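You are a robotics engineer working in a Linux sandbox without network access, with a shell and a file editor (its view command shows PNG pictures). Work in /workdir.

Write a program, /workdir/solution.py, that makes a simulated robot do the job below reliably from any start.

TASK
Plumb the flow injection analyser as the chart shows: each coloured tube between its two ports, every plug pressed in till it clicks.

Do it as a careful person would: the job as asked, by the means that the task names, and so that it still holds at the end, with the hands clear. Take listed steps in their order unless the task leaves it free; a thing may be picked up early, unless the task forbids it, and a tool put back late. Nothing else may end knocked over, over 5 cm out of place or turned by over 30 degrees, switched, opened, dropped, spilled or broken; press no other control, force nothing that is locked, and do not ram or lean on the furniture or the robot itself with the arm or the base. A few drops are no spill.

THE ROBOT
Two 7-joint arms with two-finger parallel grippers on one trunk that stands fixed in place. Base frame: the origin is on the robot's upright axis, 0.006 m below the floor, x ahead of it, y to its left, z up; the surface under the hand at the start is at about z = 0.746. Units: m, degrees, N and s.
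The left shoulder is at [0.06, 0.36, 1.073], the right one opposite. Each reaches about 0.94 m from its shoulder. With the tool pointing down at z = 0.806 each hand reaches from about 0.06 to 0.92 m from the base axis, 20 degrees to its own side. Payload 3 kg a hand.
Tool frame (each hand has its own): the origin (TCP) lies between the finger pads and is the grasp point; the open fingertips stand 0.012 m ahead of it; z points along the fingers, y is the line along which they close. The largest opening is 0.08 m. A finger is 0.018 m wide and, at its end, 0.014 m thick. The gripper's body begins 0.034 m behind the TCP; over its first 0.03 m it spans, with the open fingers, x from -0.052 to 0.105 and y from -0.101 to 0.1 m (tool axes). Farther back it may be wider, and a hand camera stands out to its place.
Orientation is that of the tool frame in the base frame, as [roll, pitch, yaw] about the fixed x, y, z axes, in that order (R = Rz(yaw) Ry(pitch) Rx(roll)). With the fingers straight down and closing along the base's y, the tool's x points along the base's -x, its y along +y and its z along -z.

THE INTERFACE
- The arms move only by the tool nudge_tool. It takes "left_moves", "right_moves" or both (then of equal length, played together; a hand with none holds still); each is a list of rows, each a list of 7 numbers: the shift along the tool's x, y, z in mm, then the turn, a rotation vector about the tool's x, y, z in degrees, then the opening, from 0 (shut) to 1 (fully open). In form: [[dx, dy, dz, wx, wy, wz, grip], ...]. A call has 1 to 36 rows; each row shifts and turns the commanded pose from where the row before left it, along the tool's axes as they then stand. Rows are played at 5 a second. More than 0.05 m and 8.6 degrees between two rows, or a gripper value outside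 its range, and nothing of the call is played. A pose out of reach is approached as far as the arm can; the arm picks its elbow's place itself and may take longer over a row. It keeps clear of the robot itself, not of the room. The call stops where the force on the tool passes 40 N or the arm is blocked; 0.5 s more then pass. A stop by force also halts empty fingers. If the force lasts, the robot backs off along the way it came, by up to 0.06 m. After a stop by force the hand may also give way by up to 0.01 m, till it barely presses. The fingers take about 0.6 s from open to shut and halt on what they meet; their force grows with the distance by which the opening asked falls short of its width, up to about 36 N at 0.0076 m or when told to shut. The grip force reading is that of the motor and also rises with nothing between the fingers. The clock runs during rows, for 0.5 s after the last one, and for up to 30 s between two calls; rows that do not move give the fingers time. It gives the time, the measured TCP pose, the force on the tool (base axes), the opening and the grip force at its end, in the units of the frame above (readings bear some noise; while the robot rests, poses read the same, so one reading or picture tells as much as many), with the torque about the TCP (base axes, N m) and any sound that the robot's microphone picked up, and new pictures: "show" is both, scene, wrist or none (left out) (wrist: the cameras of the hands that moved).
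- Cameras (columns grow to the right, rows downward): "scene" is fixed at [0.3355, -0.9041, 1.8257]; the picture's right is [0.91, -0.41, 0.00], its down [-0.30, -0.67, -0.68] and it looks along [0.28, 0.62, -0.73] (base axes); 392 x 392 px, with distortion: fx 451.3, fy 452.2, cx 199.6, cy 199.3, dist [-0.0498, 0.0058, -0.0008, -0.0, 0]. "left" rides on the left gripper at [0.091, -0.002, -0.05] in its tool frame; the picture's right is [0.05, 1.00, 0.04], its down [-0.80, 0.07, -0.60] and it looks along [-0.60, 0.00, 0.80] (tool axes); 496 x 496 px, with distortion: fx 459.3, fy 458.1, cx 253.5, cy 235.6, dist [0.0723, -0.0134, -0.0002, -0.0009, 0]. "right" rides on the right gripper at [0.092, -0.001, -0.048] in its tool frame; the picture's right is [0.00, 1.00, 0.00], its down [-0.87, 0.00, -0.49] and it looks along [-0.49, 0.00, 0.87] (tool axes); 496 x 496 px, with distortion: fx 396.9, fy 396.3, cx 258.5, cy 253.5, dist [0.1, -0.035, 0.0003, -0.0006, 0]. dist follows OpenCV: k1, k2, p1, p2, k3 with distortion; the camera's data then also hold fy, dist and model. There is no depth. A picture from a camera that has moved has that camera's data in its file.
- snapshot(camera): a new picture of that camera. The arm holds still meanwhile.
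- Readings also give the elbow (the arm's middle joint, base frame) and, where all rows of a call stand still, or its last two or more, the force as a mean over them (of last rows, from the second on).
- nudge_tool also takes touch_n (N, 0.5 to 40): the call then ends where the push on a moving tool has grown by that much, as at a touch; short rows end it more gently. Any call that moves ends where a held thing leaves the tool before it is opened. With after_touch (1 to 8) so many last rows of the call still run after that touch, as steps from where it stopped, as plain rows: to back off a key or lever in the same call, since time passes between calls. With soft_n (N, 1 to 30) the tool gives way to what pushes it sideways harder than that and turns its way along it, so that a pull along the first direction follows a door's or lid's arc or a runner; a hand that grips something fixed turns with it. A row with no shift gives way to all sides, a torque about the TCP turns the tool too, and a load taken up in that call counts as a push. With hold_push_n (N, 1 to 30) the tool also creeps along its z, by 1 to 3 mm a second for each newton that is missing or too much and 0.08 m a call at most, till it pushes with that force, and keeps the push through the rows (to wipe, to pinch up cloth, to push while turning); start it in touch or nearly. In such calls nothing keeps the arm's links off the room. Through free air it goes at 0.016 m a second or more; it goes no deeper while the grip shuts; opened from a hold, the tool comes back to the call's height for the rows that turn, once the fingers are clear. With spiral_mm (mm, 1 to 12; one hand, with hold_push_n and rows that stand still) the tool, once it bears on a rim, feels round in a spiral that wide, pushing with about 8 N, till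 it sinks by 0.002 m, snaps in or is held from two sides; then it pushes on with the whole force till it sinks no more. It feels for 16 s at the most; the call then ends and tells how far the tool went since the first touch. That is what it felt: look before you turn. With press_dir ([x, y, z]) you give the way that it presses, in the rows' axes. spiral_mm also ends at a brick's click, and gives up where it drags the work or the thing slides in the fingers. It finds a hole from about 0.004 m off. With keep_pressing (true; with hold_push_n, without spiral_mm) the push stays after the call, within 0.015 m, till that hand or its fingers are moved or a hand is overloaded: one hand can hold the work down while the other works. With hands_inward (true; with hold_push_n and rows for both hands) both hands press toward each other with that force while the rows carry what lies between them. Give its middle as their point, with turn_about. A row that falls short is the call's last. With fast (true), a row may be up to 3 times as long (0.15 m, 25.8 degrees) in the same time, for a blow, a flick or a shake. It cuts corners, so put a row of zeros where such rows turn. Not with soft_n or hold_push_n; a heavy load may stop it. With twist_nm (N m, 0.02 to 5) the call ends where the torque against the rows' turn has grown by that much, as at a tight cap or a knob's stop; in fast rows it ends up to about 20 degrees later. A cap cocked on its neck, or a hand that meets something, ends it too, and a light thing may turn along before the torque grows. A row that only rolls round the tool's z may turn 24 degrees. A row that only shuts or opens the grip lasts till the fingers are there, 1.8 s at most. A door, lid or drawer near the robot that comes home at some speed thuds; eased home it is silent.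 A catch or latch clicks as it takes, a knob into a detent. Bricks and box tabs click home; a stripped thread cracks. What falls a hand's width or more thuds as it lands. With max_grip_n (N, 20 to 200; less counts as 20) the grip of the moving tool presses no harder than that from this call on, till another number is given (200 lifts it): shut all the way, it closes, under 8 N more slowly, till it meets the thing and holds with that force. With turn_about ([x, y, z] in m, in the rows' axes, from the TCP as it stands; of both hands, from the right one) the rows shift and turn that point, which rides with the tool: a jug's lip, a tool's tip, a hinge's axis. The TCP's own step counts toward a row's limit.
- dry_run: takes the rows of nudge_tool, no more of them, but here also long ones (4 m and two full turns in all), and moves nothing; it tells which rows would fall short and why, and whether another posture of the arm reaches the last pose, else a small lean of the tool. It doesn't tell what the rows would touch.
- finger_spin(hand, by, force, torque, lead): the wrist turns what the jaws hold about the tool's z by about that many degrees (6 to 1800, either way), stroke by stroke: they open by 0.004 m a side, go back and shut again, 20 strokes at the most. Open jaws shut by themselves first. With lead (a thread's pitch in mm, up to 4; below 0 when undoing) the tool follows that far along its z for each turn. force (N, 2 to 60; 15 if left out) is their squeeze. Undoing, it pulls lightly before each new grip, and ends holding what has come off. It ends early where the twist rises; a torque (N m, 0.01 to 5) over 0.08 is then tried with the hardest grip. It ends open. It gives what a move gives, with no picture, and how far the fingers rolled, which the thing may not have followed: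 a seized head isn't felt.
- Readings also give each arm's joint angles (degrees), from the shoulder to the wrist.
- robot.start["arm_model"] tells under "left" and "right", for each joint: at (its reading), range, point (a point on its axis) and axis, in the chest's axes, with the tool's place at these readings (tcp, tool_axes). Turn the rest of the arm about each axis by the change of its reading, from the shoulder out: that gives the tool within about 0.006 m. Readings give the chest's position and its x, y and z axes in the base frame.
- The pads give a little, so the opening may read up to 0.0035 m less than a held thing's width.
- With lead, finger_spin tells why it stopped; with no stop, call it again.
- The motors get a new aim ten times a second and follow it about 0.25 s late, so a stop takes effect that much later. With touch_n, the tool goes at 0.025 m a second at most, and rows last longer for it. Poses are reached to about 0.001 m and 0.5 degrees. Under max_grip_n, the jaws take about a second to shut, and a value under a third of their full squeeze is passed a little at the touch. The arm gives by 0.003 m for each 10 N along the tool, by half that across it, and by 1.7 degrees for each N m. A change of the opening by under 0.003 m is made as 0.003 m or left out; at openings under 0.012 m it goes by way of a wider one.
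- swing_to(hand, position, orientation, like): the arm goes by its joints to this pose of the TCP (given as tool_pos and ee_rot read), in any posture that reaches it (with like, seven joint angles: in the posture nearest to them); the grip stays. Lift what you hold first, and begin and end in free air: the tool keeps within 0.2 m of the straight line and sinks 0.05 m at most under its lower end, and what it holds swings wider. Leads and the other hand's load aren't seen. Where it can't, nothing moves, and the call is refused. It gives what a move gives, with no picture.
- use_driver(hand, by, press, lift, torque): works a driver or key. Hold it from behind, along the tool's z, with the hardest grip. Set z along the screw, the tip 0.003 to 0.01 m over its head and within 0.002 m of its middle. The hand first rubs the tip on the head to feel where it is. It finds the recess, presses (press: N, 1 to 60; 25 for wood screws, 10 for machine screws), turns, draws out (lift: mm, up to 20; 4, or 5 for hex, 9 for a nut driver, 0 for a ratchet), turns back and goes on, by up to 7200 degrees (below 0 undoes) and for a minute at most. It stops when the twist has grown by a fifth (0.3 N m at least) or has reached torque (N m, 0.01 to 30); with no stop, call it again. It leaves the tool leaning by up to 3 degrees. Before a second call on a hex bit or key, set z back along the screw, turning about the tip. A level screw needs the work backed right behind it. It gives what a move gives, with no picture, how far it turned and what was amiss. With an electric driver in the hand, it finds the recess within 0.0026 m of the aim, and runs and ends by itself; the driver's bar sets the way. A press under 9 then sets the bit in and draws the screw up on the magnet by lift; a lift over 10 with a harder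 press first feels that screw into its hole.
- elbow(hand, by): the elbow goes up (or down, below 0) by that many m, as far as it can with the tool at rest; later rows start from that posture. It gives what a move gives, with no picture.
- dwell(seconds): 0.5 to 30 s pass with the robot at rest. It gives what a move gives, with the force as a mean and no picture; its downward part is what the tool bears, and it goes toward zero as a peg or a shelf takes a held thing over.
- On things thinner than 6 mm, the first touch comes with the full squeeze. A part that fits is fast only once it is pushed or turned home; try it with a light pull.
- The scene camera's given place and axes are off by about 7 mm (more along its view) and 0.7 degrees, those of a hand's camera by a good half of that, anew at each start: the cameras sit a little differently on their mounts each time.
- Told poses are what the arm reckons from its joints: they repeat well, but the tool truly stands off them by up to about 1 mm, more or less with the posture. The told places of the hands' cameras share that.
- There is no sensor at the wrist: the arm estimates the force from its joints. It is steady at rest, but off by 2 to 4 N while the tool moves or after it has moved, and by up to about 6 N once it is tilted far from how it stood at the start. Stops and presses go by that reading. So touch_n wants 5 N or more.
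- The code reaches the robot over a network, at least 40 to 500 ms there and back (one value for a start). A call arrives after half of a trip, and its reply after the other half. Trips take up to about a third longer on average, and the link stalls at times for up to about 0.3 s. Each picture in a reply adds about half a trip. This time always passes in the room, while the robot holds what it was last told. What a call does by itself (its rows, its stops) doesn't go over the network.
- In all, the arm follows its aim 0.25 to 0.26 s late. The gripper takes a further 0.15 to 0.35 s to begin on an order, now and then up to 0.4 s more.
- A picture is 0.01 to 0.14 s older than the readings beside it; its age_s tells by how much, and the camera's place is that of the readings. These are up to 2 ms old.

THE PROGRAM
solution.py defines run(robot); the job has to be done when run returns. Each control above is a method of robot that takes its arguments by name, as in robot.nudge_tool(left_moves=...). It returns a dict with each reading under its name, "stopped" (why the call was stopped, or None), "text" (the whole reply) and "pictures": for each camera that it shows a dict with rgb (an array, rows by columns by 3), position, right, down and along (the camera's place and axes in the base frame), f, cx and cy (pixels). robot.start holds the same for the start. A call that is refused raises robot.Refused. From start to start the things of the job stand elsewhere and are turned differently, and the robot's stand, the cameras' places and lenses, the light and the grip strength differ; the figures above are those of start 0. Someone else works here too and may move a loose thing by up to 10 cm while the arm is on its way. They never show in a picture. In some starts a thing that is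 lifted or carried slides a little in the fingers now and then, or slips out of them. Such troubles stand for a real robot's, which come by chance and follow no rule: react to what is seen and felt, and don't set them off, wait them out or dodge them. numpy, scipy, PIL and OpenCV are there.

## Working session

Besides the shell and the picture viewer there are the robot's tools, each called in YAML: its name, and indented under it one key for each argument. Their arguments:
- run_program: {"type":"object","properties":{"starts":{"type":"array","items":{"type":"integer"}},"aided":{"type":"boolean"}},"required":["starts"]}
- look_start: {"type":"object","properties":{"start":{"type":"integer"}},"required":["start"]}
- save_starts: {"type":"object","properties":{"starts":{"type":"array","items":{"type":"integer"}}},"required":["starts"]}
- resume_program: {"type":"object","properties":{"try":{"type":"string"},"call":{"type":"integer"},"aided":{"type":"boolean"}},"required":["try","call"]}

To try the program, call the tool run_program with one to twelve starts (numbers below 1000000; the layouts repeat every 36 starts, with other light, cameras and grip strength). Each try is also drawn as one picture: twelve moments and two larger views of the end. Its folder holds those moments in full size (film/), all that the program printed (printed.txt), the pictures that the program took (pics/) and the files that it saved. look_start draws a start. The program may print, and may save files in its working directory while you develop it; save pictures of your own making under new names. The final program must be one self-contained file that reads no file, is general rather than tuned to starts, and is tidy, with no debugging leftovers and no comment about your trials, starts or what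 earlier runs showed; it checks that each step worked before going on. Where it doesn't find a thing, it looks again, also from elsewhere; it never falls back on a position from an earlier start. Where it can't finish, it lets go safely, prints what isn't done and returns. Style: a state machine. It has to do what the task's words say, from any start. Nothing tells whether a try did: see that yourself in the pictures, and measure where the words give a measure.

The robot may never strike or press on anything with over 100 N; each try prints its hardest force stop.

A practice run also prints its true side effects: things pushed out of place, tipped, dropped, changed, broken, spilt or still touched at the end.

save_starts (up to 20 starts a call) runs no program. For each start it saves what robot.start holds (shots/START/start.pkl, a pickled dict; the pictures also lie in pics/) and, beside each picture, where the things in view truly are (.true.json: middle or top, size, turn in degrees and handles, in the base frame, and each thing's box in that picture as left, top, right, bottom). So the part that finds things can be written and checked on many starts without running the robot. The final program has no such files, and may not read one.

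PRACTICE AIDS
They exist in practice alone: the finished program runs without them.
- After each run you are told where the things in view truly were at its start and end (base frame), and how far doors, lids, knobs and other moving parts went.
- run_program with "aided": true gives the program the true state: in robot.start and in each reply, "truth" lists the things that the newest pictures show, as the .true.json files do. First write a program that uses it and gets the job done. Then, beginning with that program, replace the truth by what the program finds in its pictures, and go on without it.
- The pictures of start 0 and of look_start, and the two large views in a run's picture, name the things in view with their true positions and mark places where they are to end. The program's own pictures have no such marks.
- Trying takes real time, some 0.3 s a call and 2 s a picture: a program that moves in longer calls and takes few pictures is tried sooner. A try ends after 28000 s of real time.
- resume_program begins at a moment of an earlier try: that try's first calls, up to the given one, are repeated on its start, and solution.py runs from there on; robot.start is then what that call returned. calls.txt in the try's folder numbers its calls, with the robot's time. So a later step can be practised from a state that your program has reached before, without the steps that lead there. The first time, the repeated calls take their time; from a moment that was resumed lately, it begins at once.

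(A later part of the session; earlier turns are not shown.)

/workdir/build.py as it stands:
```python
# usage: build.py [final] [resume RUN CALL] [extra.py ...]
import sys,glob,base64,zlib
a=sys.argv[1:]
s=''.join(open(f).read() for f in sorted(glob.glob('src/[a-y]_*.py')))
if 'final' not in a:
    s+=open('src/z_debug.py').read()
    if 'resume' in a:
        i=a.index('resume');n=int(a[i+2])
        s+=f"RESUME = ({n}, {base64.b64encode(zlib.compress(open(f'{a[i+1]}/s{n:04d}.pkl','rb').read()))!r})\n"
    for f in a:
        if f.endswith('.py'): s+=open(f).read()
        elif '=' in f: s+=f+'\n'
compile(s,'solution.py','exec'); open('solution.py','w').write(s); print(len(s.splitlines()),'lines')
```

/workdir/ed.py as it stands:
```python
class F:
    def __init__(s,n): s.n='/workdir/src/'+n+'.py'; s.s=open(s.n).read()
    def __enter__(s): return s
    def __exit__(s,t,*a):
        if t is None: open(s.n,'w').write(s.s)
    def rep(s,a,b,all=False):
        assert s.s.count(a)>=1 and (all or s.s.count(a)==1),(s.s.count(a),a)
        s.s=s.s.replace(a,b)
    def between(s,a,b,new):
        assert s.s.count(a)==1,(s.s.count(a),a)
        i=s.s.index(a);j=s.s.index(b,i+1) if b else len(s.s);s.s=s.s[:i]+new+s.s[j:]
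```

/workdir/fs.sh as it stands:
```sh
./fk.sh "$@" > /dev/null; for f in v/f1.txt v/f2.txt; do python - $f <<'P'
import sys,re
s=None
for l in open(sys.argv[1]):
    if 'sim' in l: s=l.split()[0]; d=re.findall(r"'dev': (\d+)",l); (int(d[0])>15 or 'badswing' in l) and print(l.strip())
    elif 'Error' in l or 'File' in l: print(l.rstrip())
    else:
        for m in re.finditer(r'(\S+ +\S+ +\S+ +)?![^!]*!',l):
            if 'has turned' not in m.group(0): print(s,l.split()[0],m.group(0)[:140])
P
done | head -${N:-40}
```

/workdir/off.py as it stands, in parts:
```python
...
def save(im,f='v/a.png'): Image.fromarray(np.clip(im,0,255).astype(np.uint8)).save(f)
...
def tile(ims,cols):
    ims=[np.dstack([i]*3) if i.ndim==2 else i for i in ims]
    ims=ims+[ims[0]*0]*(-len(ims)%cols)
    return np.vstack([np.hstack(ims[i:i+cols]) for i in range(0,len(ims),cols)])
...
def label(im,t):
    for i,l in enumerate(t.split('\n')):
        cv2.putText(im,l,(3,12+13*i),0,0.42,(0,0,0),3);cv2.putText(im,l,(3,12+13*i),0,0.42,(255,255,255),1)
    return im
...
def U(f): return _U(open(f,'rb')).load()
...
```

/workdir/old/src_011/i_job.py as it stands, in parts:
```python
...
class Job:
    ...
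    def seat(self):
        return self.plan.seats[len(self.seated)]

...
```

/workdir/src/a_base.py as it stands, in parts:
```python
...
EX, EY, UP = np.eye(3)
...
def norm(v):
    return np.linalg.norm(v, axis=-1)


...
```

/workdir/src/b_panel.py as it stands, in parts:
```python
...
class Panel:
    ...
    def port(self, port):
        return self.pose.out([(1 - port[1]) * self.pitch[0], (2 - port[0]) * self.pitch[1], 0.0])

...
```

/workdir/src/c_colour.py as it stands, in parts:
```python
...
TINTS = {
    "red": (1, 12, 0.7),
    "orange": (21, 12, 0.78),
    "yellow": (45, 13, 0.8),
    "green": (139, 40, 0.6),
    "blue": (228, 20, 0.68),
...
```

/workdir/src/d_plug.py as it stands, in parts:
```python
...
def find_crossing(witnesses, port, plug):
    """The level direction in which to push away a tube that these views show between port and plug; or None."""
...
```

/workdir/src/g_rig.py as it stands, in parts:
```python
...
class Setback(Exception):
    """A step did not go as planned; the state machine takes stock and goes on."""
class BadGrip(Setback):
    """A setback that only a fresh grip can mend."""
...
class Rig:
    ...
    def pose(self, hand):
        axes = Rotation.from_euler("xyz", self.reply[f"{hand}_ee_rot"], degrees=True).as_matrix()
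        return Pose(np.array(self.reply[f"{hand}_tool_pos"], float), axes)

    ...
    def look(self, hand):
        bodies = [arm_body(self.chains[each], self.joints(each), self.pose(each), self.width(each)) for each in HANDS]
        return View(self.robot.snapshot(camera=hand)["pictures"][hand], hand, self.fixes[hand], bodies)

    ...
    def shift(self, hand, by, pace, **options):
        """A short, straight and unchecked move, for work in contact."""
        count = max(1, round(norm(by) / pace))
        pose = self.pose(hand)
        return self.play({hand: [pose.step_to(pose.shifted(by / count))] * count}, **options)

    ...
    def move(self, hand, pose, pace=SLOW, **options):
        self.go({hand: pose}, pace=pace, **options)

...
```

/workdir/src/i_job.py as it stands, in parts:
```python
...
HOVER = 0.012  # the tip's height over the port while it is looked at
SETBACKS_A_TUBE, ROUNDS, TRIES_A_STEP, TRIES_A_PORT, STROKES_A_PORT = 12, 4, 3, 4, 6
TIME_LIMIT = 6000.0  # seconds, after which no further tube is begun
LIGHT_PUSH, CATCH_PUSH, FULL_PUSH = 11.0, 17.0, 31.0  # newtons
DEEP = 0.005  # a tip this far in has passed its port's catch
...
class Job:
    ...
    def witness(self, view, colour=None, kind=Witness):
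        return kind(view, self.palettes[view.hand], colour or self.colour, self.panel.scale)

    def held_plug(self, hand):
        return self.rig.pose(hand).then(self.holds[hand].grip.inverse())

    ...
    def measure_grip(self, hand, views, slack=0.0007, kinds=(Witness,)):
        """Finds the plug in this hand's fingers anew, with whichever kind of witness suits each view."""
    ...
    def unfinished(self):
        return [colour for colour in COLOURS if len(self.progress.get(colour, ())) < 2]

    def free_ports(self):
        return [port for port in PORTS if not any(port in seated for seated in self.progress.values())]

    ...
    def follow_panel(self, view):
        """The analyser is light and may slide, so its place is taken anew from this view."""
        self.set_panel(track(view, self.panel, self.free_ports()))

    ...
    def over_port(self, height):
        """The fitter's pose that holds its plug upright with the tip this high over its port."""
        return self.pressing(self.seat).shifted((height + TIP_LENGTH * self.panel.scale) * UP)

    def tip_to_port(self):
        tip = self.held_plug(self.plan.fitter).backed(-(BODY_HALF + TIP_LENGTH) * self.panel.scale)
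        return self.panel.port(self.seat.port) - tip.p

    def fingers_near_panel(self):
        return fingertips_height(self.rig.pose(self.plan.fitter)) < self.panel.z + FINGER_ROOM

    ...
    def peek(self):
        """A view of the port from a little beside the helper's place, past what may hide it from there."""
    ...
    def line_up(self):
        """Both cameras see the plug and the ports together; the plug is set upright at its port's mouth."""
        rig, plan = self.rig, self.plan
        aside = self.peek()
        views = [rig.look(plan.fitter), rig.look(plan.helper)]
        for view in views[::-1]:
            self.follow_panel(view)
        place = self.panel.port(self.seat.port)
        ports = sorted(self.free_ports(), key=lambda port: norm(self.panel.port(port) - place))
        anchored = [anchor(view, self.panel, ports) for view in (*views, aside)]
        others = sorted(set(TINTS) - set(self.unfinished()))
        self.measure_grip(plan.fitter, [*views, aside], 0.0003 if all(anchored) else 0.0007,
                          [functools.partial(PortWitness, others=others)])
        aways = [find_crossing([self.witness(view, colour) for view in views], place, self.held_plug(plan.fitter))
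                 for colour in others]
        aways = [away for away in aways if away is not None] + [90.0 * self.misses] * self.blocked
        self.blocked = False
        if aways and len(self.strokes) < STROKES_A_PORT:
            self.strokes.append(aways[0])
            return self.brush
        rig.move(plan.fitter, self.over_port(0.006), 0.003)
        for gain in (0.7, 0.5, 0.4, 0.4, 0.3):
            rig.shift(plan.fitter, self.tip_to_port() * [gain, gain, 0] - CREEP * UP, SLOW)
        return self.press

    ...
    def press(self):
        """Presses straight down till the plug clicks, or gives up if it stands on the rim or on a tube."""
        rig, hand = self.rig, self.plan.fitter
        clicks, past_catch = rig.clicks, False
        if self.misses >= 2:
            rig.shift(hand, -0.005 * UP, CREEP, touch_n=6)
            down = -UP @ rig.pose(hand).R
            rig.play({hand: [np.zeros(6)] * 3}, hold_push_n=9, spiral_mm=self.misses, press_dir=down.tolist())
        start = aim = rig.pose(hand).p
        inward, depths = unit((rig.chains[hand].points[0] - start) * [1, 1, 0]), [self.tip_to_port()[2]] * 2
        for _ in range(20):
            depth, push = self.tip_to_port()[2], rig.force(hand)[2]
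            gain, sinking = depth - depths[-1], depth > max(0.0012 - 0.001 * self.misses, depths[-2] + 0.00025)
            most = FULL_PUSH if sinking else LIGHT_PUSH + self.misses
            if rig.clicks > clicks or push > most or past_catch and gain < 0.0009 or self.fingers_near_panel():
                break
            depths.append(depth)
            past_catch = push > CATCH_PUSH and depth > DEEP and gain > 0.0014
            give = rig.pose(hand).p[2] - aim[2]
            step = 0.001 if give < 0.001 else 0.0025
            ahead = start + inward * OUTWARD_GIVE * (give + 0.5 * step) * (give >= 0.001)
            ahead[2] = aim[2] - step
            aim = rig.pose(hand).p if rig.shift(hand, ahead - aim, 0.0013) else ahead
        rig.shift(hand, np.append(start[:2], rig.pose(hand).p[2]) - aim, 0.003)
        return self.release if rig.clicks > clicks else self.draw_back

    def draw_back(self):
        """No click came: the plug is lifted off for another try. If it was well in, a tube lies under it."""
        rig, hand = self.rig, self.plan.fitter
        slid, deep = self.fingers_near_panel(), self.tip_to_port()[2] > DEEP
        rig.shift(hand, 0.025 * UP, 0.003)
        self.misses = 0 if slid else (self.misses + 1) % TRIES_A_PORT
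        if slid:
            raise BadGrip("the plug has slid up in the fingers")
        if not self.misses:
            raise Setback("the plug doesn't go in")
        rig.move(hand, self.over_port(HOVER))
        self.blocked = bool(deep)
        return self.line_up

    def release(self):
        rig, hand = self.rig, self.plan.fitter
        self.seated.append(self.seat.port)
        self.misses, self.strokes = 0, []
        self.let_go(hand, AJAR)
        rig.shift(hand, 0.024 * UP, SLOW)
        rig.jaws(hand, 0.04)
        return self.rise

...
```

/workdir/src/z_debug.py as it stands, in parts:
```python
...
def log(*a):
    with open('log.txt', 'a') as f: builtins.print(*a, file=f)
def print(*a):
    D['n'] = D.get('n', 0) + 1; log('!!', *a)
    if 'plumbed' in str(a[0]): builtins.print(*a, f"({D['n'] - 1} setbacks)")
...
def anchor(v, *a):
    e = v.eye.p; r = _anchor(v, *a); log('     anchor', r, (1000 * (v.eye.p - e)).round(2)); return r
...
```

```bash
cd /workdir && cat > t_anc.py <<'E'
import re,glob,os,collections
C=collections.Counter()
for d in sorted(glob.glob('runs/0[23]*_start*')):
    if not os.path.exists(d+'/log.txt') or d[5:8]<'023' or '027_start60' in d: continue
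    L=open(d+'/log.txt').read().split('\n== ')
    for i,b in enumerate(L):
        h=b.split('\n')[0]
        if ' line_up ' not in h or ' press ' not in L[i+1].split('\n')[0]: continue
        A=re.findall(r'anchor (\w+) \[([^\]]*)\]',b);T=re.findall(r'TRACK moved \[([^\]]*)\]',b)
        ok='snap' in L[i+1]
        C[A[0][0],A[1][0],len(T),ok]+=1
        if A[0][0]=='False' and (T or not ok): print(d[5:],h[:32],ok,T,A[1], re.findall(r'to port \[([^\]]*)\]',L[i+1])[-1])
for k in sorted(C): print(k,C[k])
E
python t_anc.py
cat > t_v.py <<'E'
from off import *
save(tile([label(U(f'runs/034_start47/v{n:04d}.pkl').rgb.copy(),str(n)) for n in (470,471,468,553,559,560)],3))
E
python t_v.py
```

```text
023_start46 black line_up after call 844 t=1 False [] ('True', ' 0.9  -0.29  0.  ') -0.2  -0.25  0.26
023_start47 green line_up after call 478 t=8 True ['-1.9 -0.5  0. '] ('True', ' 0.01 -0.03  0.  ') -0.32  0.54  6.5 
027_start63 green line_up after call 493 t=9 True [' 0.2 -1.5  0. '] ('True', ' 0.01 -0.    0.  ') -0.36 -0.63  8.73
030_start58 green line_up after call 480 t=7 True ['-1.1 -0.8  0. '] ('True', '-0.27 -0.34  0.  ') -0.33 -0.1   9.09
030_start58 orange line_up after call 604 t= True ['-0.2  1.1  0. '] ('True', '0.02 0.1  0.  ') 0.23 1.13 8.89
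034_start22 green line_up after call 498 t=9 False [] ('True', '-1.05 -0.3   0.  ')  0.17  0.57 -0.2 
034_start47 green line_up after call 466 t=8 False ['0.3 4.3 0. '] ('True', '-0.96  1.52  0.  ')  0.22  0.16 -0.02
034_start47 green line_up after call 484 t=8 False ['0.1 0.  0. '] ('True', '-1.01  1.58  0.  ') -0.03  1.13 -0.04
034_start47 green line_up after call 504 t=8 False ['-0.   0.3  0. '] ('True', '-1.02  1.61  0.  ') -5.35  3.94  4.86
034_start47 green line_up after call 523 t=8 False ['-0.1 -1.   0. '] ('True', '-0.85  1.34  0.  ') -1.49  3.25  7.97
('False', 'False', 0, True) 1
('False', 'True', 0, False) 2
('False', 'True', 0, True) 6
('False', 'True', 1, False) 4
('False', 'True', 1, True) 4
('True', 'False', 0, False) 2
('True', 'False', 0, True) 50
('True', 'False', 1, True) 1
('True', 'True', 0, False) 14
('True', 'True', 0, True) 273
('True', 'True', 1, True) 61
('True', 'True', 2, False) 4
('True', 'True', 2, True) 152
```

View /workdir/v/a.png

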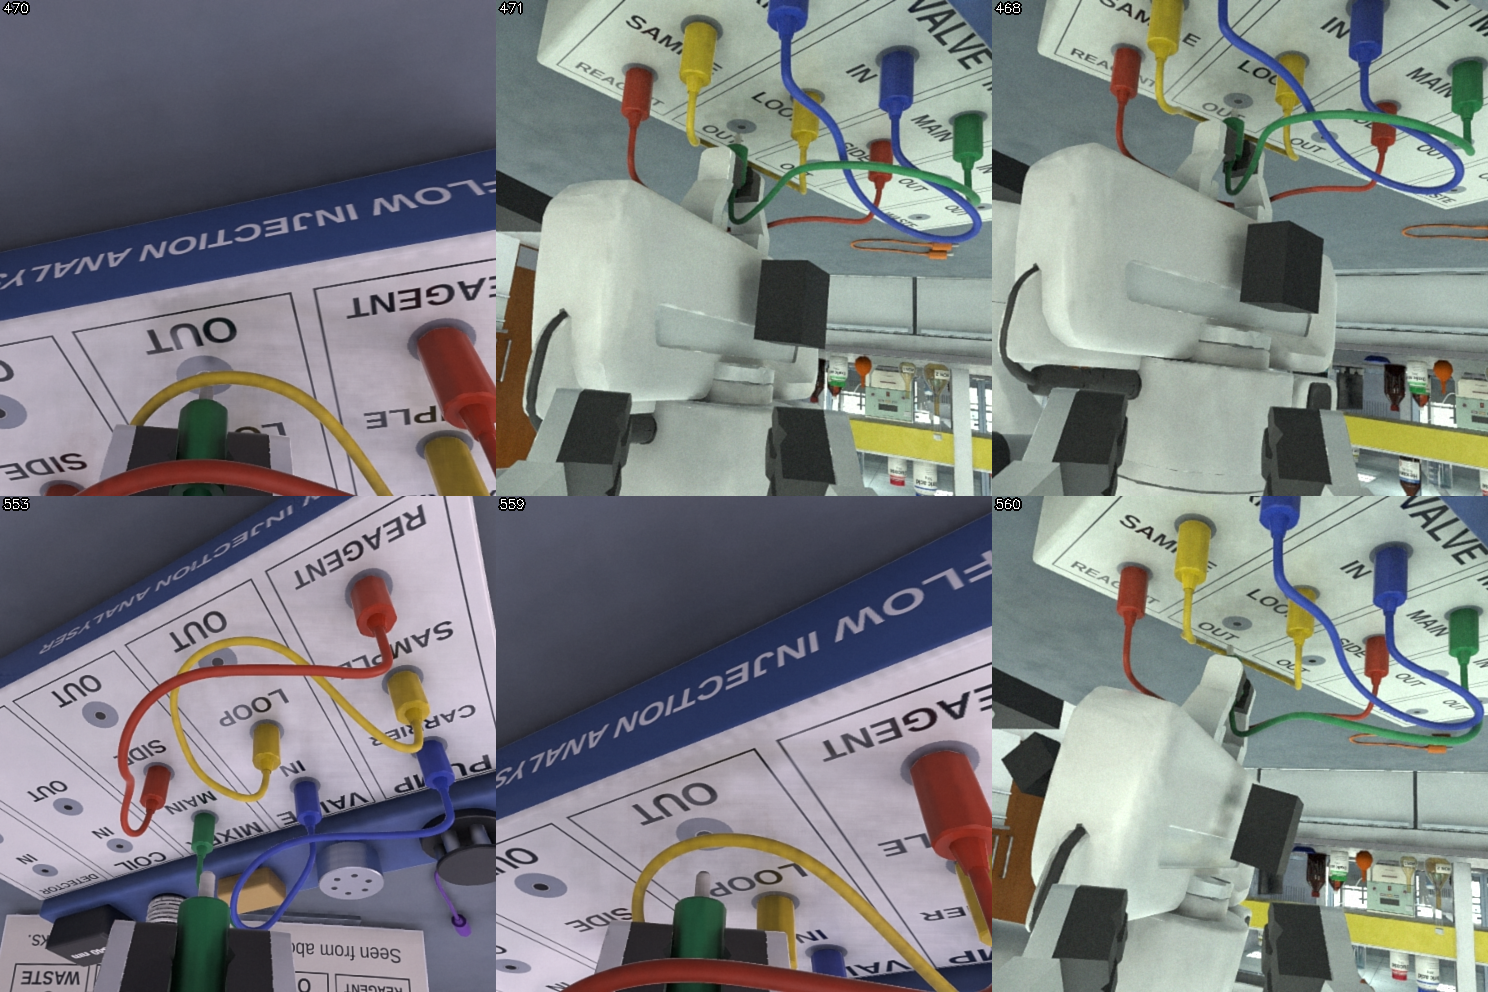

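```bash
cd /workdir && cat > t_sp.py <<'E'
import re,glob,os
for d in sorted(glob.glob('runs/0[123]*_start*')):
    if not os.path.exists(d+'/log.txt') or d[5:8]<'016': continue
    L=open(d+'/log.txt').read().split('\n== ');s=''
    for b in L:
        h=b.split('\n')[0]
        if ' brush ' in h: s+='b'
        if "doesn't go in" in b: s+='|'
        if ' press ' not in h: continue
        sp='spiral' in b;ok='snap' in b
        s+=('S' if ok else 's') if sp else ('.' if ok else 'x')
    if s.strip('.'): print(d[5:].ljust(16),s)
E
python t_sp.py
```

```text
016_start9       bx.
017_start13      b.
020_start0       ........bbbbbbx....b..
020_start1       .......b.......
020_start17      .x.............
020_start18      .......b....bxb...
020_start19      .......x........
020_start2       ...........bx...
020_start20      ...........x...
020_start21      .......x.......
020_start22      ......xxSx.......
020_start3       .......xb.....b..
023_start43      ............x..
023_start44      ............xxsbS.
023_start45      .......bbbbb.......
023_start46      .............x.
023_start47      .......bbb.....x..
023_start50      .......b.......
023_start52      xb......x........
026_start32      .......b.......
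026_start33      .......xb.......
026_start61      .xb.............
027_start33      x.......xb.......
027_start60      .............xbxss|xbxsbs|xxbss|.x.
027_start64      .......bbbbbb.......
027_start65      ....x..........
028_start64      .......b...x....
028_start67      ...........xb....
030_start490     .........xxss|.....
034_start22      .......x.......
034_start44      .....x....xb.....
034_start47      .......bxxss|.......
```

```bash
cd /workdir && cat > e3.py <<'E'
from ed import F
with F('i_job') as f:
    f.rep('''STROKES_A_PORT = 12, 4, 3, 4, 6''','''STROKES_A_PORT = 12, 4, 3, 2, 6''')
    f.between('''        if self.misses >= 2:''','''        start = aim = rig.pose(hand).p''','')
    f.rep('''0.0012 - 0.001 * self.misses''','''0.0012 - 0.0015 * self.misses''')
    f.rep('''LIGHT_PUSH + self.misses''','''LIGHT_PUSH''')
    f.between('''        aside = self.peek()''','''        aways = [away for away''','''        views = [rig.look(plan.fitter), rig.look(plan.helper), self.peek()]
        self.follow_panel(views[0])
        place = self.panel.port(self.seat.port)
        ports = sorted(self.free_ports(), key=lambda port: norm(self.panel.port(port) - place))
        slack = max([0.0003 if anchor(view, self.panel, ports) else 0.0007 for view in views])
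        others = sorted(set(TINTS) - set(self.unfinished()))
        self.measure_grip(plan.fitter, views, slack, [functools.partial(PortWitness, others=others)])
        aways = [find_crossing([self.witness(view, colour) for view in views[:2]], place, self.held_plug(plan.fitter))
                 for colour in others]
''')
    f.rep("max([0.0003 if anchor(view, self.panel, ports) else 0.0007 for view in views])","max(0.0003 if anchor(view, self.panel, ports) else 0.0007 for view in views)")
    f.rep('''[90.0 * self.misses] * self.blocked''','''[90.0] * self.blocked''')
    f.between('''        slid, deep = self.fingers_near_panel()''','''    def release(self):''','''        slid = self.fingers_near_panel()
        self.blocked = bool(self.tip_to_port()[2] > DEEP and not slid)
        self.misses = 0 if slid else (self.misses + 1) % TRIES_A_PORT
        rig.shift(hand, 0.025 * UP, 0.003)
        if slid:
            raise BadGrip("the plug has slid up in the fingers")
        if not self.misses:
            raise Setback("the plug doesn't go in")
        rig.move(hand, self.over_port(HOVER))
        return self.line_up

''')
E
PYTHONPATH=. python e3.py && python build.py && sed -n '/def line_up/,/def release/p' src/i_job.py && timeout 500 ./fs.sh "0" "3"; tail -n 3 v/f1.txt | cut -c1-400; python build.py
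```

```text
2301 lines
    def line_up(self):
        """Both cameras see the plug and the ports together; the plug is set upright at its port's mouth."""
        rig, plan = self.rig, self.plan
        views = [rig.look(plan.fitter), rig.look(plan.helper), self.peek()]
        self.follow_panel(views[0])
        place = self.panel.port(self.seat.port)
        ports = sorted(self.free_ports(), key=lambda port: norm(self.panel.port(port) - place))
        slack = max(0.0003 if anchor(view, self.panel, ports) else 0.0007 for view in views)
        others = sorted(set(TINTS) - set(self.unfinished()))
        self.measure_grip(plan.fitter, views, slack, [functools.partial(PortWitness, others=others)])
        aways = [find_crossing([self.witness(view, colour) for view in views[:2]], place, self.held_plug(plan.fitter))
                 for colour in others]
        aways = [away for away in aways if away is not None] + [90.0] * self.blocked
        self.blocked = False
        if aways and len(self.strokes) < STROKES_A_PORT:
            self.strokes.append(aways[0])
            return self.brush
        rig.move(plan.fitter, self.over_port(0.006), 0.003)
        for gain in (0.7, 0.5, 0.4, 0.4, 0.3):
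            rig.shift(plan.fitter, self.tip_to_port() * [gain, gain, 0] - CREEP * UP, SLOW)
        return self.press

    def brush(self):
        """Another tube lies over the port: the plug comes down beside it and pushes it away."""
        rig, plan = self.rig, self.plan
        place, waiting = self.panel.port(self.seat.port), rig.pose(plan.helper)
        plugs = self.plugged_places()
        away = heading(self.strokes[-1] + (0, 180, 45, -45)[(len(self.strokes) - 1) % 4])
        for reach, height in ((0.0, 0.05), (-0.016, 0.05), (-0.016, 0.001), (0.03, 0.001), (0.0, 0.005)):
            shifts = [shift for shift in np.linspace(reach * away, 0, 9) if all(norm(plugs - place - shift) > 0.03)]
            poses = {plan.fitter: self.over_port(height), plan.helper: waiting.shifted(max(height - HOVER, 0) * UP)}
            rig.go(*({hand: pose.shifted(shift) for hand, pose in poses.items()} for shift in shifts),
                   pace=SLOW, touch_n=12)
        return self.line_up

    def press(self):
        """Presses straight down till the plug clicks, or gives up if it stands on the rim or on a tube."""
        rig, hand = self.rig, self.plan.fitter
        clicks, past_catch = rig.clicks, False
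        start = aim = rig.pose(hand).p
        inward, depths = unit((rig.chains[hand].points[0] - start) * [1, 1, 0]), [self.tip_to_port()[2]] * 2
        for _ in range(20):
            depth, push = self.tip_to_port()[2], rig.force(hand)[2]
            gain, sinking = depth - depths[-1], depth > max(0.0012 - 0.0015 * self.misses, depths[-2] + 0.00025)
            most = FULL_PUSH if sinking else LIGHT_PUSH
            if rig.clicks > clicks or push > most or past_catch and gain < 0.0009 or self.fingers_near_panel():
                break
            depths.append(depth)
            past_catch = push > CATCH_PUSH and depth > DEEP and gain > 0.0014
            give = rig.pose(hand).p[2] - aim[2]
            step = 0.001 if give < 0.001 else 0.0025
            ahead = start + inward * OUTWARD_GIVE * (give + 0.5 * step) * (give >= 0.001)
            ahead[2] = aim[2] - step
            aim = rig.pose(hand).p if rig.shift(hand, ahead - aim, 0.0013) else ahead
        rig.shift(hand, np.append(start[:2], rig.pose(hand).p[2]) - aim, 0.003)
        return self.release if rig.clicks > clicks else self.draw_back

    def draw_back(self):
        """No click came: the plug is lifted off for another try. If it was well in, a tube lies under it."""
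        rig, hand = self.rig, self.plan.fitter
        slid = self.fingers_near_panel()
        self.blocked = bool(self.tip_to_port()[2] > DEEP and not slid)
        self.misses = 0 if slid else (self.misses + 1) % TRIES_A_PORT
        rig.shift(hand, 0.025 * UP, 0.003)
        if slid:
            raise BadGrip("the plug has slid up in the fingers")
        if not self.misses:
            raise Setback("the plug doesn't go in")
        rig.move(hand, self.over_port(HOVER))
        return self.line_up

    def release(self):
0 [  0.67  -0.04   0.79 -19.2 ] sim 1362 cpu 15 {'call': 658, 'pic': 159, 'dev': 5, 'swing': 39}
2301 lines
```

```bash
cd /workdir && cat > e4.py <<'E'
from ed import F
with F('i_job') as f:
    f.rep("slack = max(0.0003 if anchor(view, self.panel, ports) else 0.0007 for view in views)","anchored = [anchor(view, self.panel, ports) for view in views]")
    f.rep('''        self.measure_grip(plan.fitter, views, slack, [functools.partial(PortWitness, others=others)])
''','''        kind = functools.partial(PortWitness, others=others)
        self.measure_grip(plan.fitter, views, 0.0003 if all(anchored) else 0.0007, [kind])
''')
E
PYTHONPATH=. python e4.py && python build.py
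```

```text
2302 lines
```

run_program:
  starts: [47,33,52,64,75,83,88,166,191,212]
  aided: true

```text
start 47: the program ran to its end; ended at 6304 s after 4091 calls; force stops 1, the hardest at 45 N; side effects: none; picture: runs/035_start47/film.png
truly, at the start (base frame, m): blue tube middle [0.683, -0.412, 0.752]; blue luer plug middle [0.747, -0.381, 0.756], turned -84.0 degrees; blue luer plug middle [0.752, -0.429, 0.756], turned -84.0 degrees; yellow tube middle [0.503, -0.307, 0.752]; yellow luer plug middle [0.572, -0.288, 0.756], turned -94.0 degrees; yellow luer plug middle [0.568, -0.336, 0.756], turned -94.0 degrees; red tube middle [0.743, 0.096, 0.752]; red luer plug middle [0.803, 0.134, 0.756], turned -77.0 degrees; red luer plug middle [0.814, 0.088, 0.756], turned -77.0 degrees; green tube middle [0.546, 0.173, 0.752]; green luer plug middle [0.615, 0.191, 0.756], turned -95.0 degrees; green luer plug middle [0.611, 0.143, 0.756], turned -95.0 degrees; orange tube middle [0.66, -0.494, 0.752]; orange luer plug middle [0.727, -0.469, 0.756], turned -89.0 degrees; orange luer plug middle [0.728, -0.517, 0.756], turned -89.0 degrees; purple tube middle [0.815, 0.141, 0.752]
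truly, at the end (base frame, m): blue tube middle [0.502, -0.448, 0.76]; blue luer plug middle [0.503, -0.365, 0.757], turned 147.0 degrees; blue luer plug middle [0.556, -0.472, 0.756], turned 33.0 degrees; yellow tube middle [0.458, -0.163, 0.809]; yellow luer plug middle [0.473, -0.109, 0.801], turned 37.0 degrees; yellow luer plug middle [0.421, -0.187, 0.767], turned 142.0 degrees; red tube middle [0.496, -0.161, 0.834]; red luer plug middle [0.551, -0.212, 0.801], turned 22.0 degrees; red luer plug middle [0.436, -0.136, 0.801], turned 135.0 degrees; green tube middle [0.568, 0.45, 0.756]; orange tube middle [0.592, 0.276, 0.765]; purple tube middle [0.669, 0.283, 0.76]; purple luer plug middle [0.637, 0.218, 0.756], turned -146.0 degrees; purple luer plug middle [0.685, 0.367, 0.757], turned -41.0 degrees; black tube middle [0.533, -0.304, 0.798]; black luer plug middle [0.538, -0.274, 0.801], turned -55.0 degrees
not plumbed: orange, green, purple, black (72 setbacks)

start 33: the program ran to its end; ended at 2085 s after 1179 calls; force stops 0; side effects: none; picture: runs/035_start33/film.png
truly, at the start (base frame, m): blue tube middle [0.822, -0.221, 0.734]; blue luer plug middle [0.881, -0.202, 0.738], turned -73.0 degrees; blue luer plug middle [0.896, -0.248, 0.738], turned -73.0 degrees; yellow tube middle [0.496, -0.232, 0.734]; yellow luer plug middle [0.539, -0.174, 0.738], turned -56.0 degrees; yellow luer plug middle [0.566, -0.214, 0.738], turned -56.0 degrees; red tube middle [0.785, 0.299, 0.734]; red luer plug middle [0.843, 0.341, 0.738], turned -74.0 degrees; red luer plug middle [0.856, 0.295, 0.738], turned -74.0 degrees; green tube middle [0.507, 0.305, 0.734]; green luer plug middle [0.579, 0.312, 0.738], turned -104.0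 degrees; green luer plug middle [0.567, 0.265, 0.738], turned -104.0 degrees; orange tube middle [0.725, -0.235, 0.734]; orange luer plug middle [0.793, -0.21, 0.738], turned -88.0 degrees; orange luer plug middle [0.793, -0.253, 0.738], turned -85.0 degrees; purple tube middle [0.664, 0.307, 0.734]
truly, at the end (base frame, m): blue tube middle [0.748, 0.138, 0.815]; blue luer plug middle [0.718, 0.11, 0.787], turned -150.0 degrees; blue luer plug middle [0.716, 0.18, 0.787], turned -3.0 degrees; yellow tube middle [0.702, 0.144, 0.812]; yellow luer plug middle [0.668, 0.109, 0.788], turned 177.0 degrees; yellow luer plug middle [0.666, 0.179, 0.787], turned 42.0 degrees; red tube middle [0.626, 0.1, 0.813]; red luer plug middle [0.616, 0.177, 0.788], turned 87.0 degrees; red luer plug middle [0.67, 0.039, 0.787], turned 68.0 degrees; green tube middle [0.666, 0.084, 0.822]; green luer plug middle [0.72, 0.041, 0.787], turned 80.0 degrees; green luer plug middle [0.618, 0.108, 0.787], turned 114.0 degrees; orange tube middle [0.66, -0.021, 0.809]; orange luer plug middle [0.62, 0.038, 0.787], turned 71.0 degrees; orange luer plug middle [0.721, -0.029, 0.787], turned 29.0 degrees; purple tube middle [0.683, -0.07, 0.801]
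all tubes are plumbed (11 setbacks)

start 52: the program ran to its end; ended at 1597 s after 1031 calls; force stops 0; side effects: none; picture: runs/035_start52/film.png
truly, at the start (base frame, m): blue tube middle [0.784, -0.143, 0.733]; blue luer plug middle [0.836, -0.094, 0.737], turned -66.0 degrees; blue luer plug middle [0.856, -0.137, 0.737], turned -66.0 degrees; yellow tube middle [0.646, -0.234, 0.733]; yellow luer plug middle [0.69, -0.178, 0.737], turned -58.0 degrees; yellow luer plug middle [0.716, -0.218, 0.737], turned -58.0 degrees; red tube middle [0.838, 0.255, 0.733]; red luer plug middle [0.907, 0.234, 0.737], turned -126.0 degrees; red luer plug middle [0.878, 0.195, 0.737], turned -126.0 degrees; green tube middle [0.603, 0.358, 0.735]; green luer plug middle [0.674, 0.347, 0.737], turned -118.0 degrees; green luer plug middle [0.652, 0.307, 0.737], turned -118.0 degrees; orange tube middle [0.65, -0.31, 0.733]; orange luer plug middle [0.722, -0.305, 0.737], turned -105.0 degrees; orange luer plug middle [0.709, -0.351, 0.737], turned -105.0 degrees; purple tube middle [0.777, 0.514, 0.733]
truly, at the end (base frame, m): blue tube middle [0.734, 0.132, 0.797]; blue luer plug middle [0.742, 0.18, 0.784], turned 51.0 degrees; blue luer plug middle [0.715, 0.12, 0.784], turned 28.0 degrees; yellow tube middle [0.706, 0.16, 0.796]; yellow luer plug middle [0.672, 0.139, 0.784], turned -90.0 degrees; yellow luer plug middle [0.699, 0.199, 0.784], turned -35.0 degrees; red tube middle [0.647, 0.139, 0.816]; red luer plug middle [0.645, 0.079, 0.783], turned 93.0 degrees; red luer plug middle [0.656, 0.218, 0.783], turned 132.0 degrees; green tube middle [0.687, 0.122, 0.816]; green luer plug middle [0.688, 0.06, 0.783], turned 137.0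 degrees; green luer plug middle [0.629, 0.158, 0.783], turned 36.0 degrees; orange tube middle [0.608, 0.028, 0.824]; orange luer plug middle [0.602, 0.097, 0.784], turned 43.0 degrees; orange luer plug middle [0.662, -0.001, 0.783], turned 33.0 degrees; purple tube middle [0.643, -0.019, 0.832]
all tubes are plumbed (0 setbacks)

start 64: the program ran to its end; ended at 1398 s after 919 calls; force stops 0; side effects: none; picture: runs/035_start64/film.png
truly, at the start (base frame, m): blue tube middle [0.651, -0.397, 0.74]; blue luer plug middle [0.724, -0.394, 0.744], turned -107.0 degrees; blue luer plug middle [0.709, -0.44, 0.744], turned -107.0 degrees; yellow tube middle [0.422, -0.341, 0.74]; yellow luer plug middle [0.494, -0.34, 0.744], turned -109.0 degrees; yellow luer plug middle [0.478, -0.386, 0.744], turned -109.0 degrees; red tube middle [0.729, 0.16, 0.74]; red luer plug middle [0.8, 0.148, 0.744], turned -119.0 degrees; red luer plug middle [0.776, 0.106, 0.744], turned -119.0 degrees; green tube middle [0.446, 0.03, 0.74]; green luer plug middle [0.516, 0.045, 0.744], turned -97.0 degrees; green luer plug middle [0.51, -0.002, 0.744], turned -97.0 degrees; orange tube middle [0.534, -0.529, 0.74]; orange luer plug middle [0.577, -0.471, 0.744], turned -57.0 degrees; orange luer plug middle [0.604, -0.512, 0.744], turned -57.0 degrees; purple tube middle [0.832, 0.124, 0.74]
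truly, at the end (base frame, m): blue tube middle [0.739, -0.028, 0.82]; blue luer plug middle [0.704, -0.058, 0.792], turned 153.0 degrees; blue luer plug middle [0.703, 0.01, 0.792], turned 22.0 degrees; yellow tube middle [0.69, -0.026, 0.817]; yellow luer plug middle [0.655, -0.059, 0.791], turned 167.0 degrees; yellow luer plug middle [0.654, 0.009, 0.791], turned 40.0 degrees; red tube middle [0.608, -0.07, 0.83]; red luer plug middle [0.606, 0.008, 0.791], turned 37.0 degrees; red luer plug middle [0.656, -0.127, 0.792], turned 150.0 degrees; green tube middle [0.673, -0.069, 0.82]; green luer plug middle [0.705, -0.126, 0.792], turned 163.0 degrees; green luer plug middle [0.607, -0.06, 0.791], turned 40.0 degrees; orange tube middle [0.674, -0.145, 0.823]; orange luer plug middle [0.706, -0.194, 0.791], turned 167.0 degrees; orange luer plug middle [0.608, -0.128, 0.791], turned -62.0 degrees; purple tube middle [0.683, -0.213, 0.832]
all tubes are plumbed (0 setbacks)

start 75: the program ran to its end; ended at 1415 s after 930 calls; force stops 0; side effects: none; picture: runs/035_start75/film.png
truly, at the start (base frame, m): blue tube middle [0.648, -0.345, 0.738]; blue luer plug middle [0.719, -0.338, 0.741], turned -105.0 degrees; blue luer plug middle [0.707, -0.385, 0.741], turned -105.0 degrees; yellow tube middle [0.437, -0.234, 0.738]; yellow luer plug middle [0.48, -0.177, 0.741], turned -57.0 degrees; yellow luer plug middle [0.506, -0.217, 0.741], turned -57.0 degrees; red tube middle [0.747, 0.168, 0.738]; red luer plug middle [0.809, 0.203, 0.741], turned -80.0 degrees; red luer plug middle [0.817, 0.155, 0.741], turned -80.0 degrees; green tube middle [0.545, 0.19, 0.738]; green luer plug middle [0.6, 0.237, 0.741], turned -69.0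 degrees; green luer plug middle [0.617, 0.192, 0.741], turned -69.0 degrees; orange tube middle [0.494, -0.312, 0.738]; orange luer plug middle [0.565, -0.31, 0.741], turned -108.0 degrees; orange luer plug middle [0.55, -0.356, 0.741], turned -108.0 degrees; purple tube middle [0.75, 0.312, 0.738]
truly, at the end (base frame, m): blue tube middle [0.777, 0.013, 0.815]; blue luer plug middle [0.744, -0.024, 0.787], turned 153.0 degrees; blue luer plug middle [0.737, 0.041, 0.788], turned 67.0 degrees; yellow tube middle [0.73, 0.002, 0.821]; yellow luer plug middle [0.697, -0.03, 0.787], turned 156.0 degrees; yellow luer plug middle [0.69, 0.035, 0.788], turned 38.0 degrees; red tube middle [0.682, -0.034, 0.804]; red luer plug middle [0.705, -0.094, 0.787], turned 151.0 degrees; red luer plug middle [0.644, 0.03, 0.787], turned -109.0 degrees; green tube middle [0.716, -0.039, 0.831]; green luer plug middle [0.651, -0.035, 0.787], turned -82.0 degrees; green luer plug middle [0.751, -0.089, 0.787], turned 135.0 degrees; orange tube middle [0.727, -0.106, 0.822]; orange luer plug middle [0.758, -0.154, 0.787], turned 112.0 degrees; orange luer plug middle [0.659, -0.1, 0.787], turned 24.0 degrees; purple tube middle [0.766, -0.182, 0.815]
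all tubes are plumbed (0 setbacks)

start 83: the program ran to its end; ended at 1623 s after 1025 calls; force stops 0; side effects: none; picture: runs/035_start83/film.png
truly, at the start (base frame, m): blue tube middle [0.683, -0.412, 0.752]; blue luer plug middle [0.747, -0.381, 0.756], turned -84.0 degrees; blue luer plug middle [0.752, -0.429, 0.756], turned -84.0 degrees; yellow tube middle [0.503, -0.307, 0.752]; yellow luer plug middle [0.572, -0.288, 0.756], turned -95.0 degrees; yellow luer plug middle [0.568, -0.336, 0.756], turned -95.0 degrees; red tube middle [0.743, 0.096, 0.752]; red luer plug middle [0.803, 0.134, 0.756], turned -77.0 degrees; red luer plug middle [0.814, 0.087, 0.756], turned -77.0 degrees; green tube middle [0.546, 0.173, 0.752]; green luer plug middle [0.615, 0.191, 0.756], turned -95.0 degrees; green luer plug middle [0.611, 0.143, 0.756], turned -95.0 degrees; orange tube middle [0.66, -0.495, 0.752]; orange luer plug middle [0.727, -0.469, 0.756], turned -89.0 degrees; orange luer plug middle [0.728, -0.517, 0.756], turned -89.0 degrees; purple tube middle [0.815, 0.141, 0.752]
truly, at the end (base frame, m): blue tube middle [0.657, 0.018, 0.843]; blue luer plug middle [0.658, -0.029, 0.801], turned 51.0 degrees; blue luer plug middle [0.624, 0.025, 0.801], turned -133.0 degrees; yellow tube middle [0.589, -0.06, 0.817]; yellow luer plug middle [0.584, 0.0, 0.801], turned 42.0 degrees; yellow luer plug middle [0.619, -0.054, 0.801], turned 32.0 degrees; red tube middle [0.579, -0.093, 0.822]; red luer plug middle [0.653, -0.109, 0.801], turned -3.0 degrees; red luer plug middle [0.545, -0.024, 0.802], turned 139.0 degrees; green tube middle [0.643, -0.052, 0.835]; green luer plug middle [0.692, -0.084, 0.801], turned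 152.0 degrees; green luer plug middle [0.58, -0.079, 0.802], turned 72.0 degrees; orange tube middle [0.666, -0.111, 0.844]; orange luer plug middle [0.614, -0.134, 0.802], turned 10.0 degrees; orange luer plug middle [0.727, -0.139, 0.801], turned 176.0 degrees; purple tube middle [0.747, -0.161, 0.83]
all tubes are plumbed (4 setbacks)

start 88: the program ran to its end; ended at 1624 s after 990 calls; force stops 0; side effects: none; picture: runs/035_start88/film.png
truly, at the start (base frame, m): blue tube middle [0.784, -0.143, 0.733]; blue luer plug middle [0.836, -0.093, 0.737], turned -66.0 degrees; blue luer plug middle [0.856, -0.137, 0.737], turned -66.0 degrees; yellow tube middle [0.646, -0.234, 0.733]; yellow luer plug middle [0.69, -0.178, 0.737], turned -58.0 degrees; yellow luer plug middle [0.716, -0.218, 0.737], turned -58.0 degrees; red tube middle [0.838, 0.255, 0.733]; red luer plug middle [0.907, 0.234, 0.737], turned -126.0 degrees; red luer plug middle [0.878, 0.196, 0.737], turned -126.0 degrees; green tube middle [0.603, 0.358, 0.735]; green luer plug middle [0.674, 0.347, 0.737], turned -118.0 degrees; green luer plug middle [0.652, 0.307, 0.737], turned -118.0 degrees; orange tube middle [0.65, -0.31, 0.733]; orange luer plug middle [0.722, -0.304, 0.737], turned -105.0 degrees; orange luer plug middle [0.709, -0.351, 0.737], turned -105.0 degrees; purple tube middle [0.777, 0.514, 0.733]
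truly, at the end (base frame, m): blue tube middle [0.732, 0.133, 0.796]; blue luer plug middle [0.742, 0.18, 0.783], turned 49.0 degrees; blue luer plug middle [0.715, 0.12, 0.783], turned 50.0 degrees; yellow tube middle [0.7, 0.157, 0.795]; yellow luer plug middle [0.672, 0.139, 0.784], turned -34.0 degrees; yellow luer plug middle [0.699, 0.199, 0.783], turned -19.0 degrees; red tube middle [0.654, 0.149, 0.825]; red luer plug middle [0.645, 0.079, 0.783], turned 93.0 degrees; red luer plug middle [0.656, 0.218, 0.783], turned 158.0 degrees; green tube middle [0.687, 0.122, 0.816]; green luer plug middle [0.688, 0.06, 0.783], turned 138.0 degrees; green luer plug middle [0.629, 0.158, 0.783], turned 32.0 degrees; orange tube middle [0.609, 0.028, 0.824]; orange luer plug middle [0.602, 0.097, 0.783], turned 40.0 degrees; orange luer plug middle [0.662, -0.001, 0.783], turned 34.0 degrees; purple tube middle [0.643, -0.02, 0.832]
all tubes are plumbed (0 setbacks)

start 166: the program ran to its end; ended at 1408 s after 920 calls; force stops 0; side effects: none; picture: runs/035_start166/film.png
truly, at the start (base frame, m): blue tube middle [0.801, -0.319, 0.735]; blue luer plug middle [0.845, -0.261, 0.739], turned -56.0 degrees; blue luer plug middle [0.871, -0.301, 0.739], turned -56.0 degrees; yellow tube middle [0.682, -0.293, 0.735]; yellow luer plug middle [0.736, -0.244, 0.739], turned -68.0 degrees; yellow luer plug middle [0.754, -0.289, 0.739], turned -68.0 degrees; red tube middle [0.854, 0.296, 0.735]; red luer plug middle [0.926, 0.292, 0.739], turned -113.0 degrees; red luer plug middle [0.907, 0.248, 0.739], turned -113.0 degrees; green tube middle [0.571, 0.219, 0.735]; green luer plug middle [0.623, 0.269, 0.739], turned -66.0 degrees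; green luer plug middle [0.643, 0.226, 0.739], turned -66.0 degrees; orange tube middle [0.751, -0.442, 0.735]; orange luer plug middle [0.805, -0.394, 0.739], turned -68.0 degrees; orange luer plug middle [0.823, -0.439, 0.739], turned -68.0 degrees; purple tube middle [0.856, 0.41, 0.735]
truly, at the end (base frame, m): blue tube middle [0.824, 0.078, 0.824]; blue luer plug middle [0.794, 0.117, 0.786], turned 152.0 degrees; blue luer plug middle [0.798, 0.05, 0.786], turned 55.0 degrees; yellow tube middle [0.783, 0.079, 0.821]; yellow luer plug middle [0.75, 0.046, 0.787], turned 157.0 degrees; yellow luer plug middle [0.745, 0.114, 0.786], turned 39.0 degrees; red tube middle [0.737, 0.047, 0.827]; red luer plug middle [0.697, 0.111, 0.786], turned -54.0 degrees; red luer plug middle [0.754, -0.021, 0.786], turned 126.0 degrees; green tube middle [0.755, 0.019, 0.835]; green luer plug middle [0.702, 0.043, 0.786], turned 145.0 degrees; green luer plug middle [0.803, -0.018, 0.787], turned -113.0 degrees; orange tube middle [0.749, -0.053, 0.837]; orange luer plug middle [0.807, -0.086, 0.787], turned 167.0 degrees; orange luer plug middle [0.706, -0.025, 0.786], turned 163.0 degrees; purple tube middle [0.783, -0.108, 0.807]
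all tubes are plumbed (0 setbacks)

start 191: the program ran to its end; ended at 1439 s after 978 calls; force stops 0; side effects: none; picture: runs/035_start191/film.png
truly, at the start (base frame, m): blue tube middle [0.683, -0.412, 0.752]; blue luer plug middle [0.747, -0.381, 0.756], turned -84.0 degrees; blue luer plug middle [0.752, -0.429, 0.756], turned -84.0 degrees; yellow tube middle [0.503, -0.307, 0.752]; yellow luer plug middle [0.572, -0.288, 0.756], turned -94.0 degrees; yellow luer plug middle [0.568, -0.336, 0.756], turned -94.0 degrees; red tube middle [0.743, 0.096, 0.752]; red luer plug middle [0.803, 0.134, 0.756], turned -77.0 degrees; red luer plug middle [0.814, 0.088, 0.756], turned -77.0 degrees; green tube middle [0.546, 0.173, 0.752]; green luer plug middle [0.615, 0.191, 0.756], turned -95.0 degrees; green luer plug middle [0.611, 0.143, 0.756], turned -95.0 degrees; orange tube middle [0.66, -0.494, 0.752]; orange luer plug middle [0.727, -0.469, 0.756], turned -89.0 degrees; orange luer plug middle [0.728, -0.517, 0.756], turned -89.0 degrees; purple tube middle [0.815, 0.141, 0.752]
truly, at the end (base frame, m): blue tube middle [0.651, -0.012, 0.854]; blue luer plug middle [0.659, -0.029, 0.802], turned 50.0 degrees; blue luer plug middle [0.623, 0.025, 0.801], turned -169.0 degrees; yellow tube middle [0.586, -0.059, 0.819]; yellow luer plug middle [0.584, 0.001, 0.802], turned 40.0 degrees; yellow luer plug middle [0.619, -0.054, 0.801], turned 34.0 degrees; red tube middle [0.58, -0.087, 0.838]; red luer plug middle [0.653, -0.109, 0.801], turned -2.0 degrees; red luer plug middle [0.545, -0.024, 0.802], turned 144.0 degrees; green tube middle [0.64, -0.05, 0.835]; green luer plug middle [0.692, -0.084, 0.801], turned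 149.0 degrees; green luer plug middle [0.58, -0.079, 0.801], turned 87.0 degrees; orange tube middle [0.677, -0.153, 0.821]; orange luer plug middle [0.614, -0.134, 0.802], turned 94.0 degrees; orange luer plug middle [0.727, -0.139, 0.801], turned 146.0 degrees; purple tube middle [0.744, -0.162, 0.827]
all tubes are plumbed (1 setbacks)

start 212: the program ran to its end; ended at 1654 s after 925 calls; force stops 0; side effects: none; picture: runs/035_start212/film.png
truly, at the start (base frame, m): blue tube middle [0.755, -0.272, 0.737]; blue luer plug middle [0.822, -0.246, 0.741], turned -88.0 degrees; blue luer plug middle [0.824, -0.294, 0.741], turned -88.0 degrees; yellow tube middle [0.579, -0.29, 0.737]; yellow luer plug middle [0.651, -0.286, 0.741], turned -106.0 degrees; yellow luer plug middle [0.637, -0.332, 0.741], turned -106.0 degrees; red tube middle [0.765, 0.244, 0.737]; red luer plug middle [0.831, 0.272, 0.741], turned -86.0 degrees; red luer plug middle [0.835, 0.224, 0.741], turned -86.0 degrees; green tube middle [0.634, 0.235, 0.737]; green luer plug middle [0.705, 0.253, 0.741], turned -98.0 degrees; green luer plug middle [0.698, 0.205, 0.741], turned -98.0 degrees; orange tube middle [0.544, -0.416, 0.737]; orange luer plug middle [0.61, -0.387, 0.741], turned -86.0 degrees; orange luer plug middle [0.613, -0.435, 0.741], turned -86.0 degrees; purple tube middle [0.714, 0.32, 0.737]
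truly, at the end (base frame, m): blue tube middle [0.749, 0.05, 0.818]; blue luer plug middle [0.723, 0.02, 0.787], turned 30.0 degrees; blue luer plug middle [0.708, 0.085, 0.787], turned 25.0 degrees; yellow tube middle [0.657, 0.015, 0.812]; yellow luer plug middle [0.662, 0.075, 0.788], turned 27.0 degrees; yellow luer plug middle [0.676, 0.009, 0.787], turned 32.0 degrees; red tube middle [0.636, -0.008, 0.809]; red luer plug middle [0.615, 0.064, 0.787], turned 101.0 degrees; red luer plug middle [0.69, -0.056, 0.788], turned 54.0 degrees; green tube middle [0.7, 0.003, 0.823]; green luer plug middle [0.737, -0.046, 0.788], turned 134.0 degrees; green luer plug middle [0.629, -0.001, 0.788], turned 61.0 degrees; orange tube middle [0.714, -0.068, 0.824]; orange luer plug middle [0.751, -0.111, 0.788], turned 114.0 degrees; orange luer plug middle [0.644, -0.067, 0.787], turned 9.0 degrees; purple tube middle [0.75, -0.13, 0.844]
all tubes are plumbed (5 setbacks)
```

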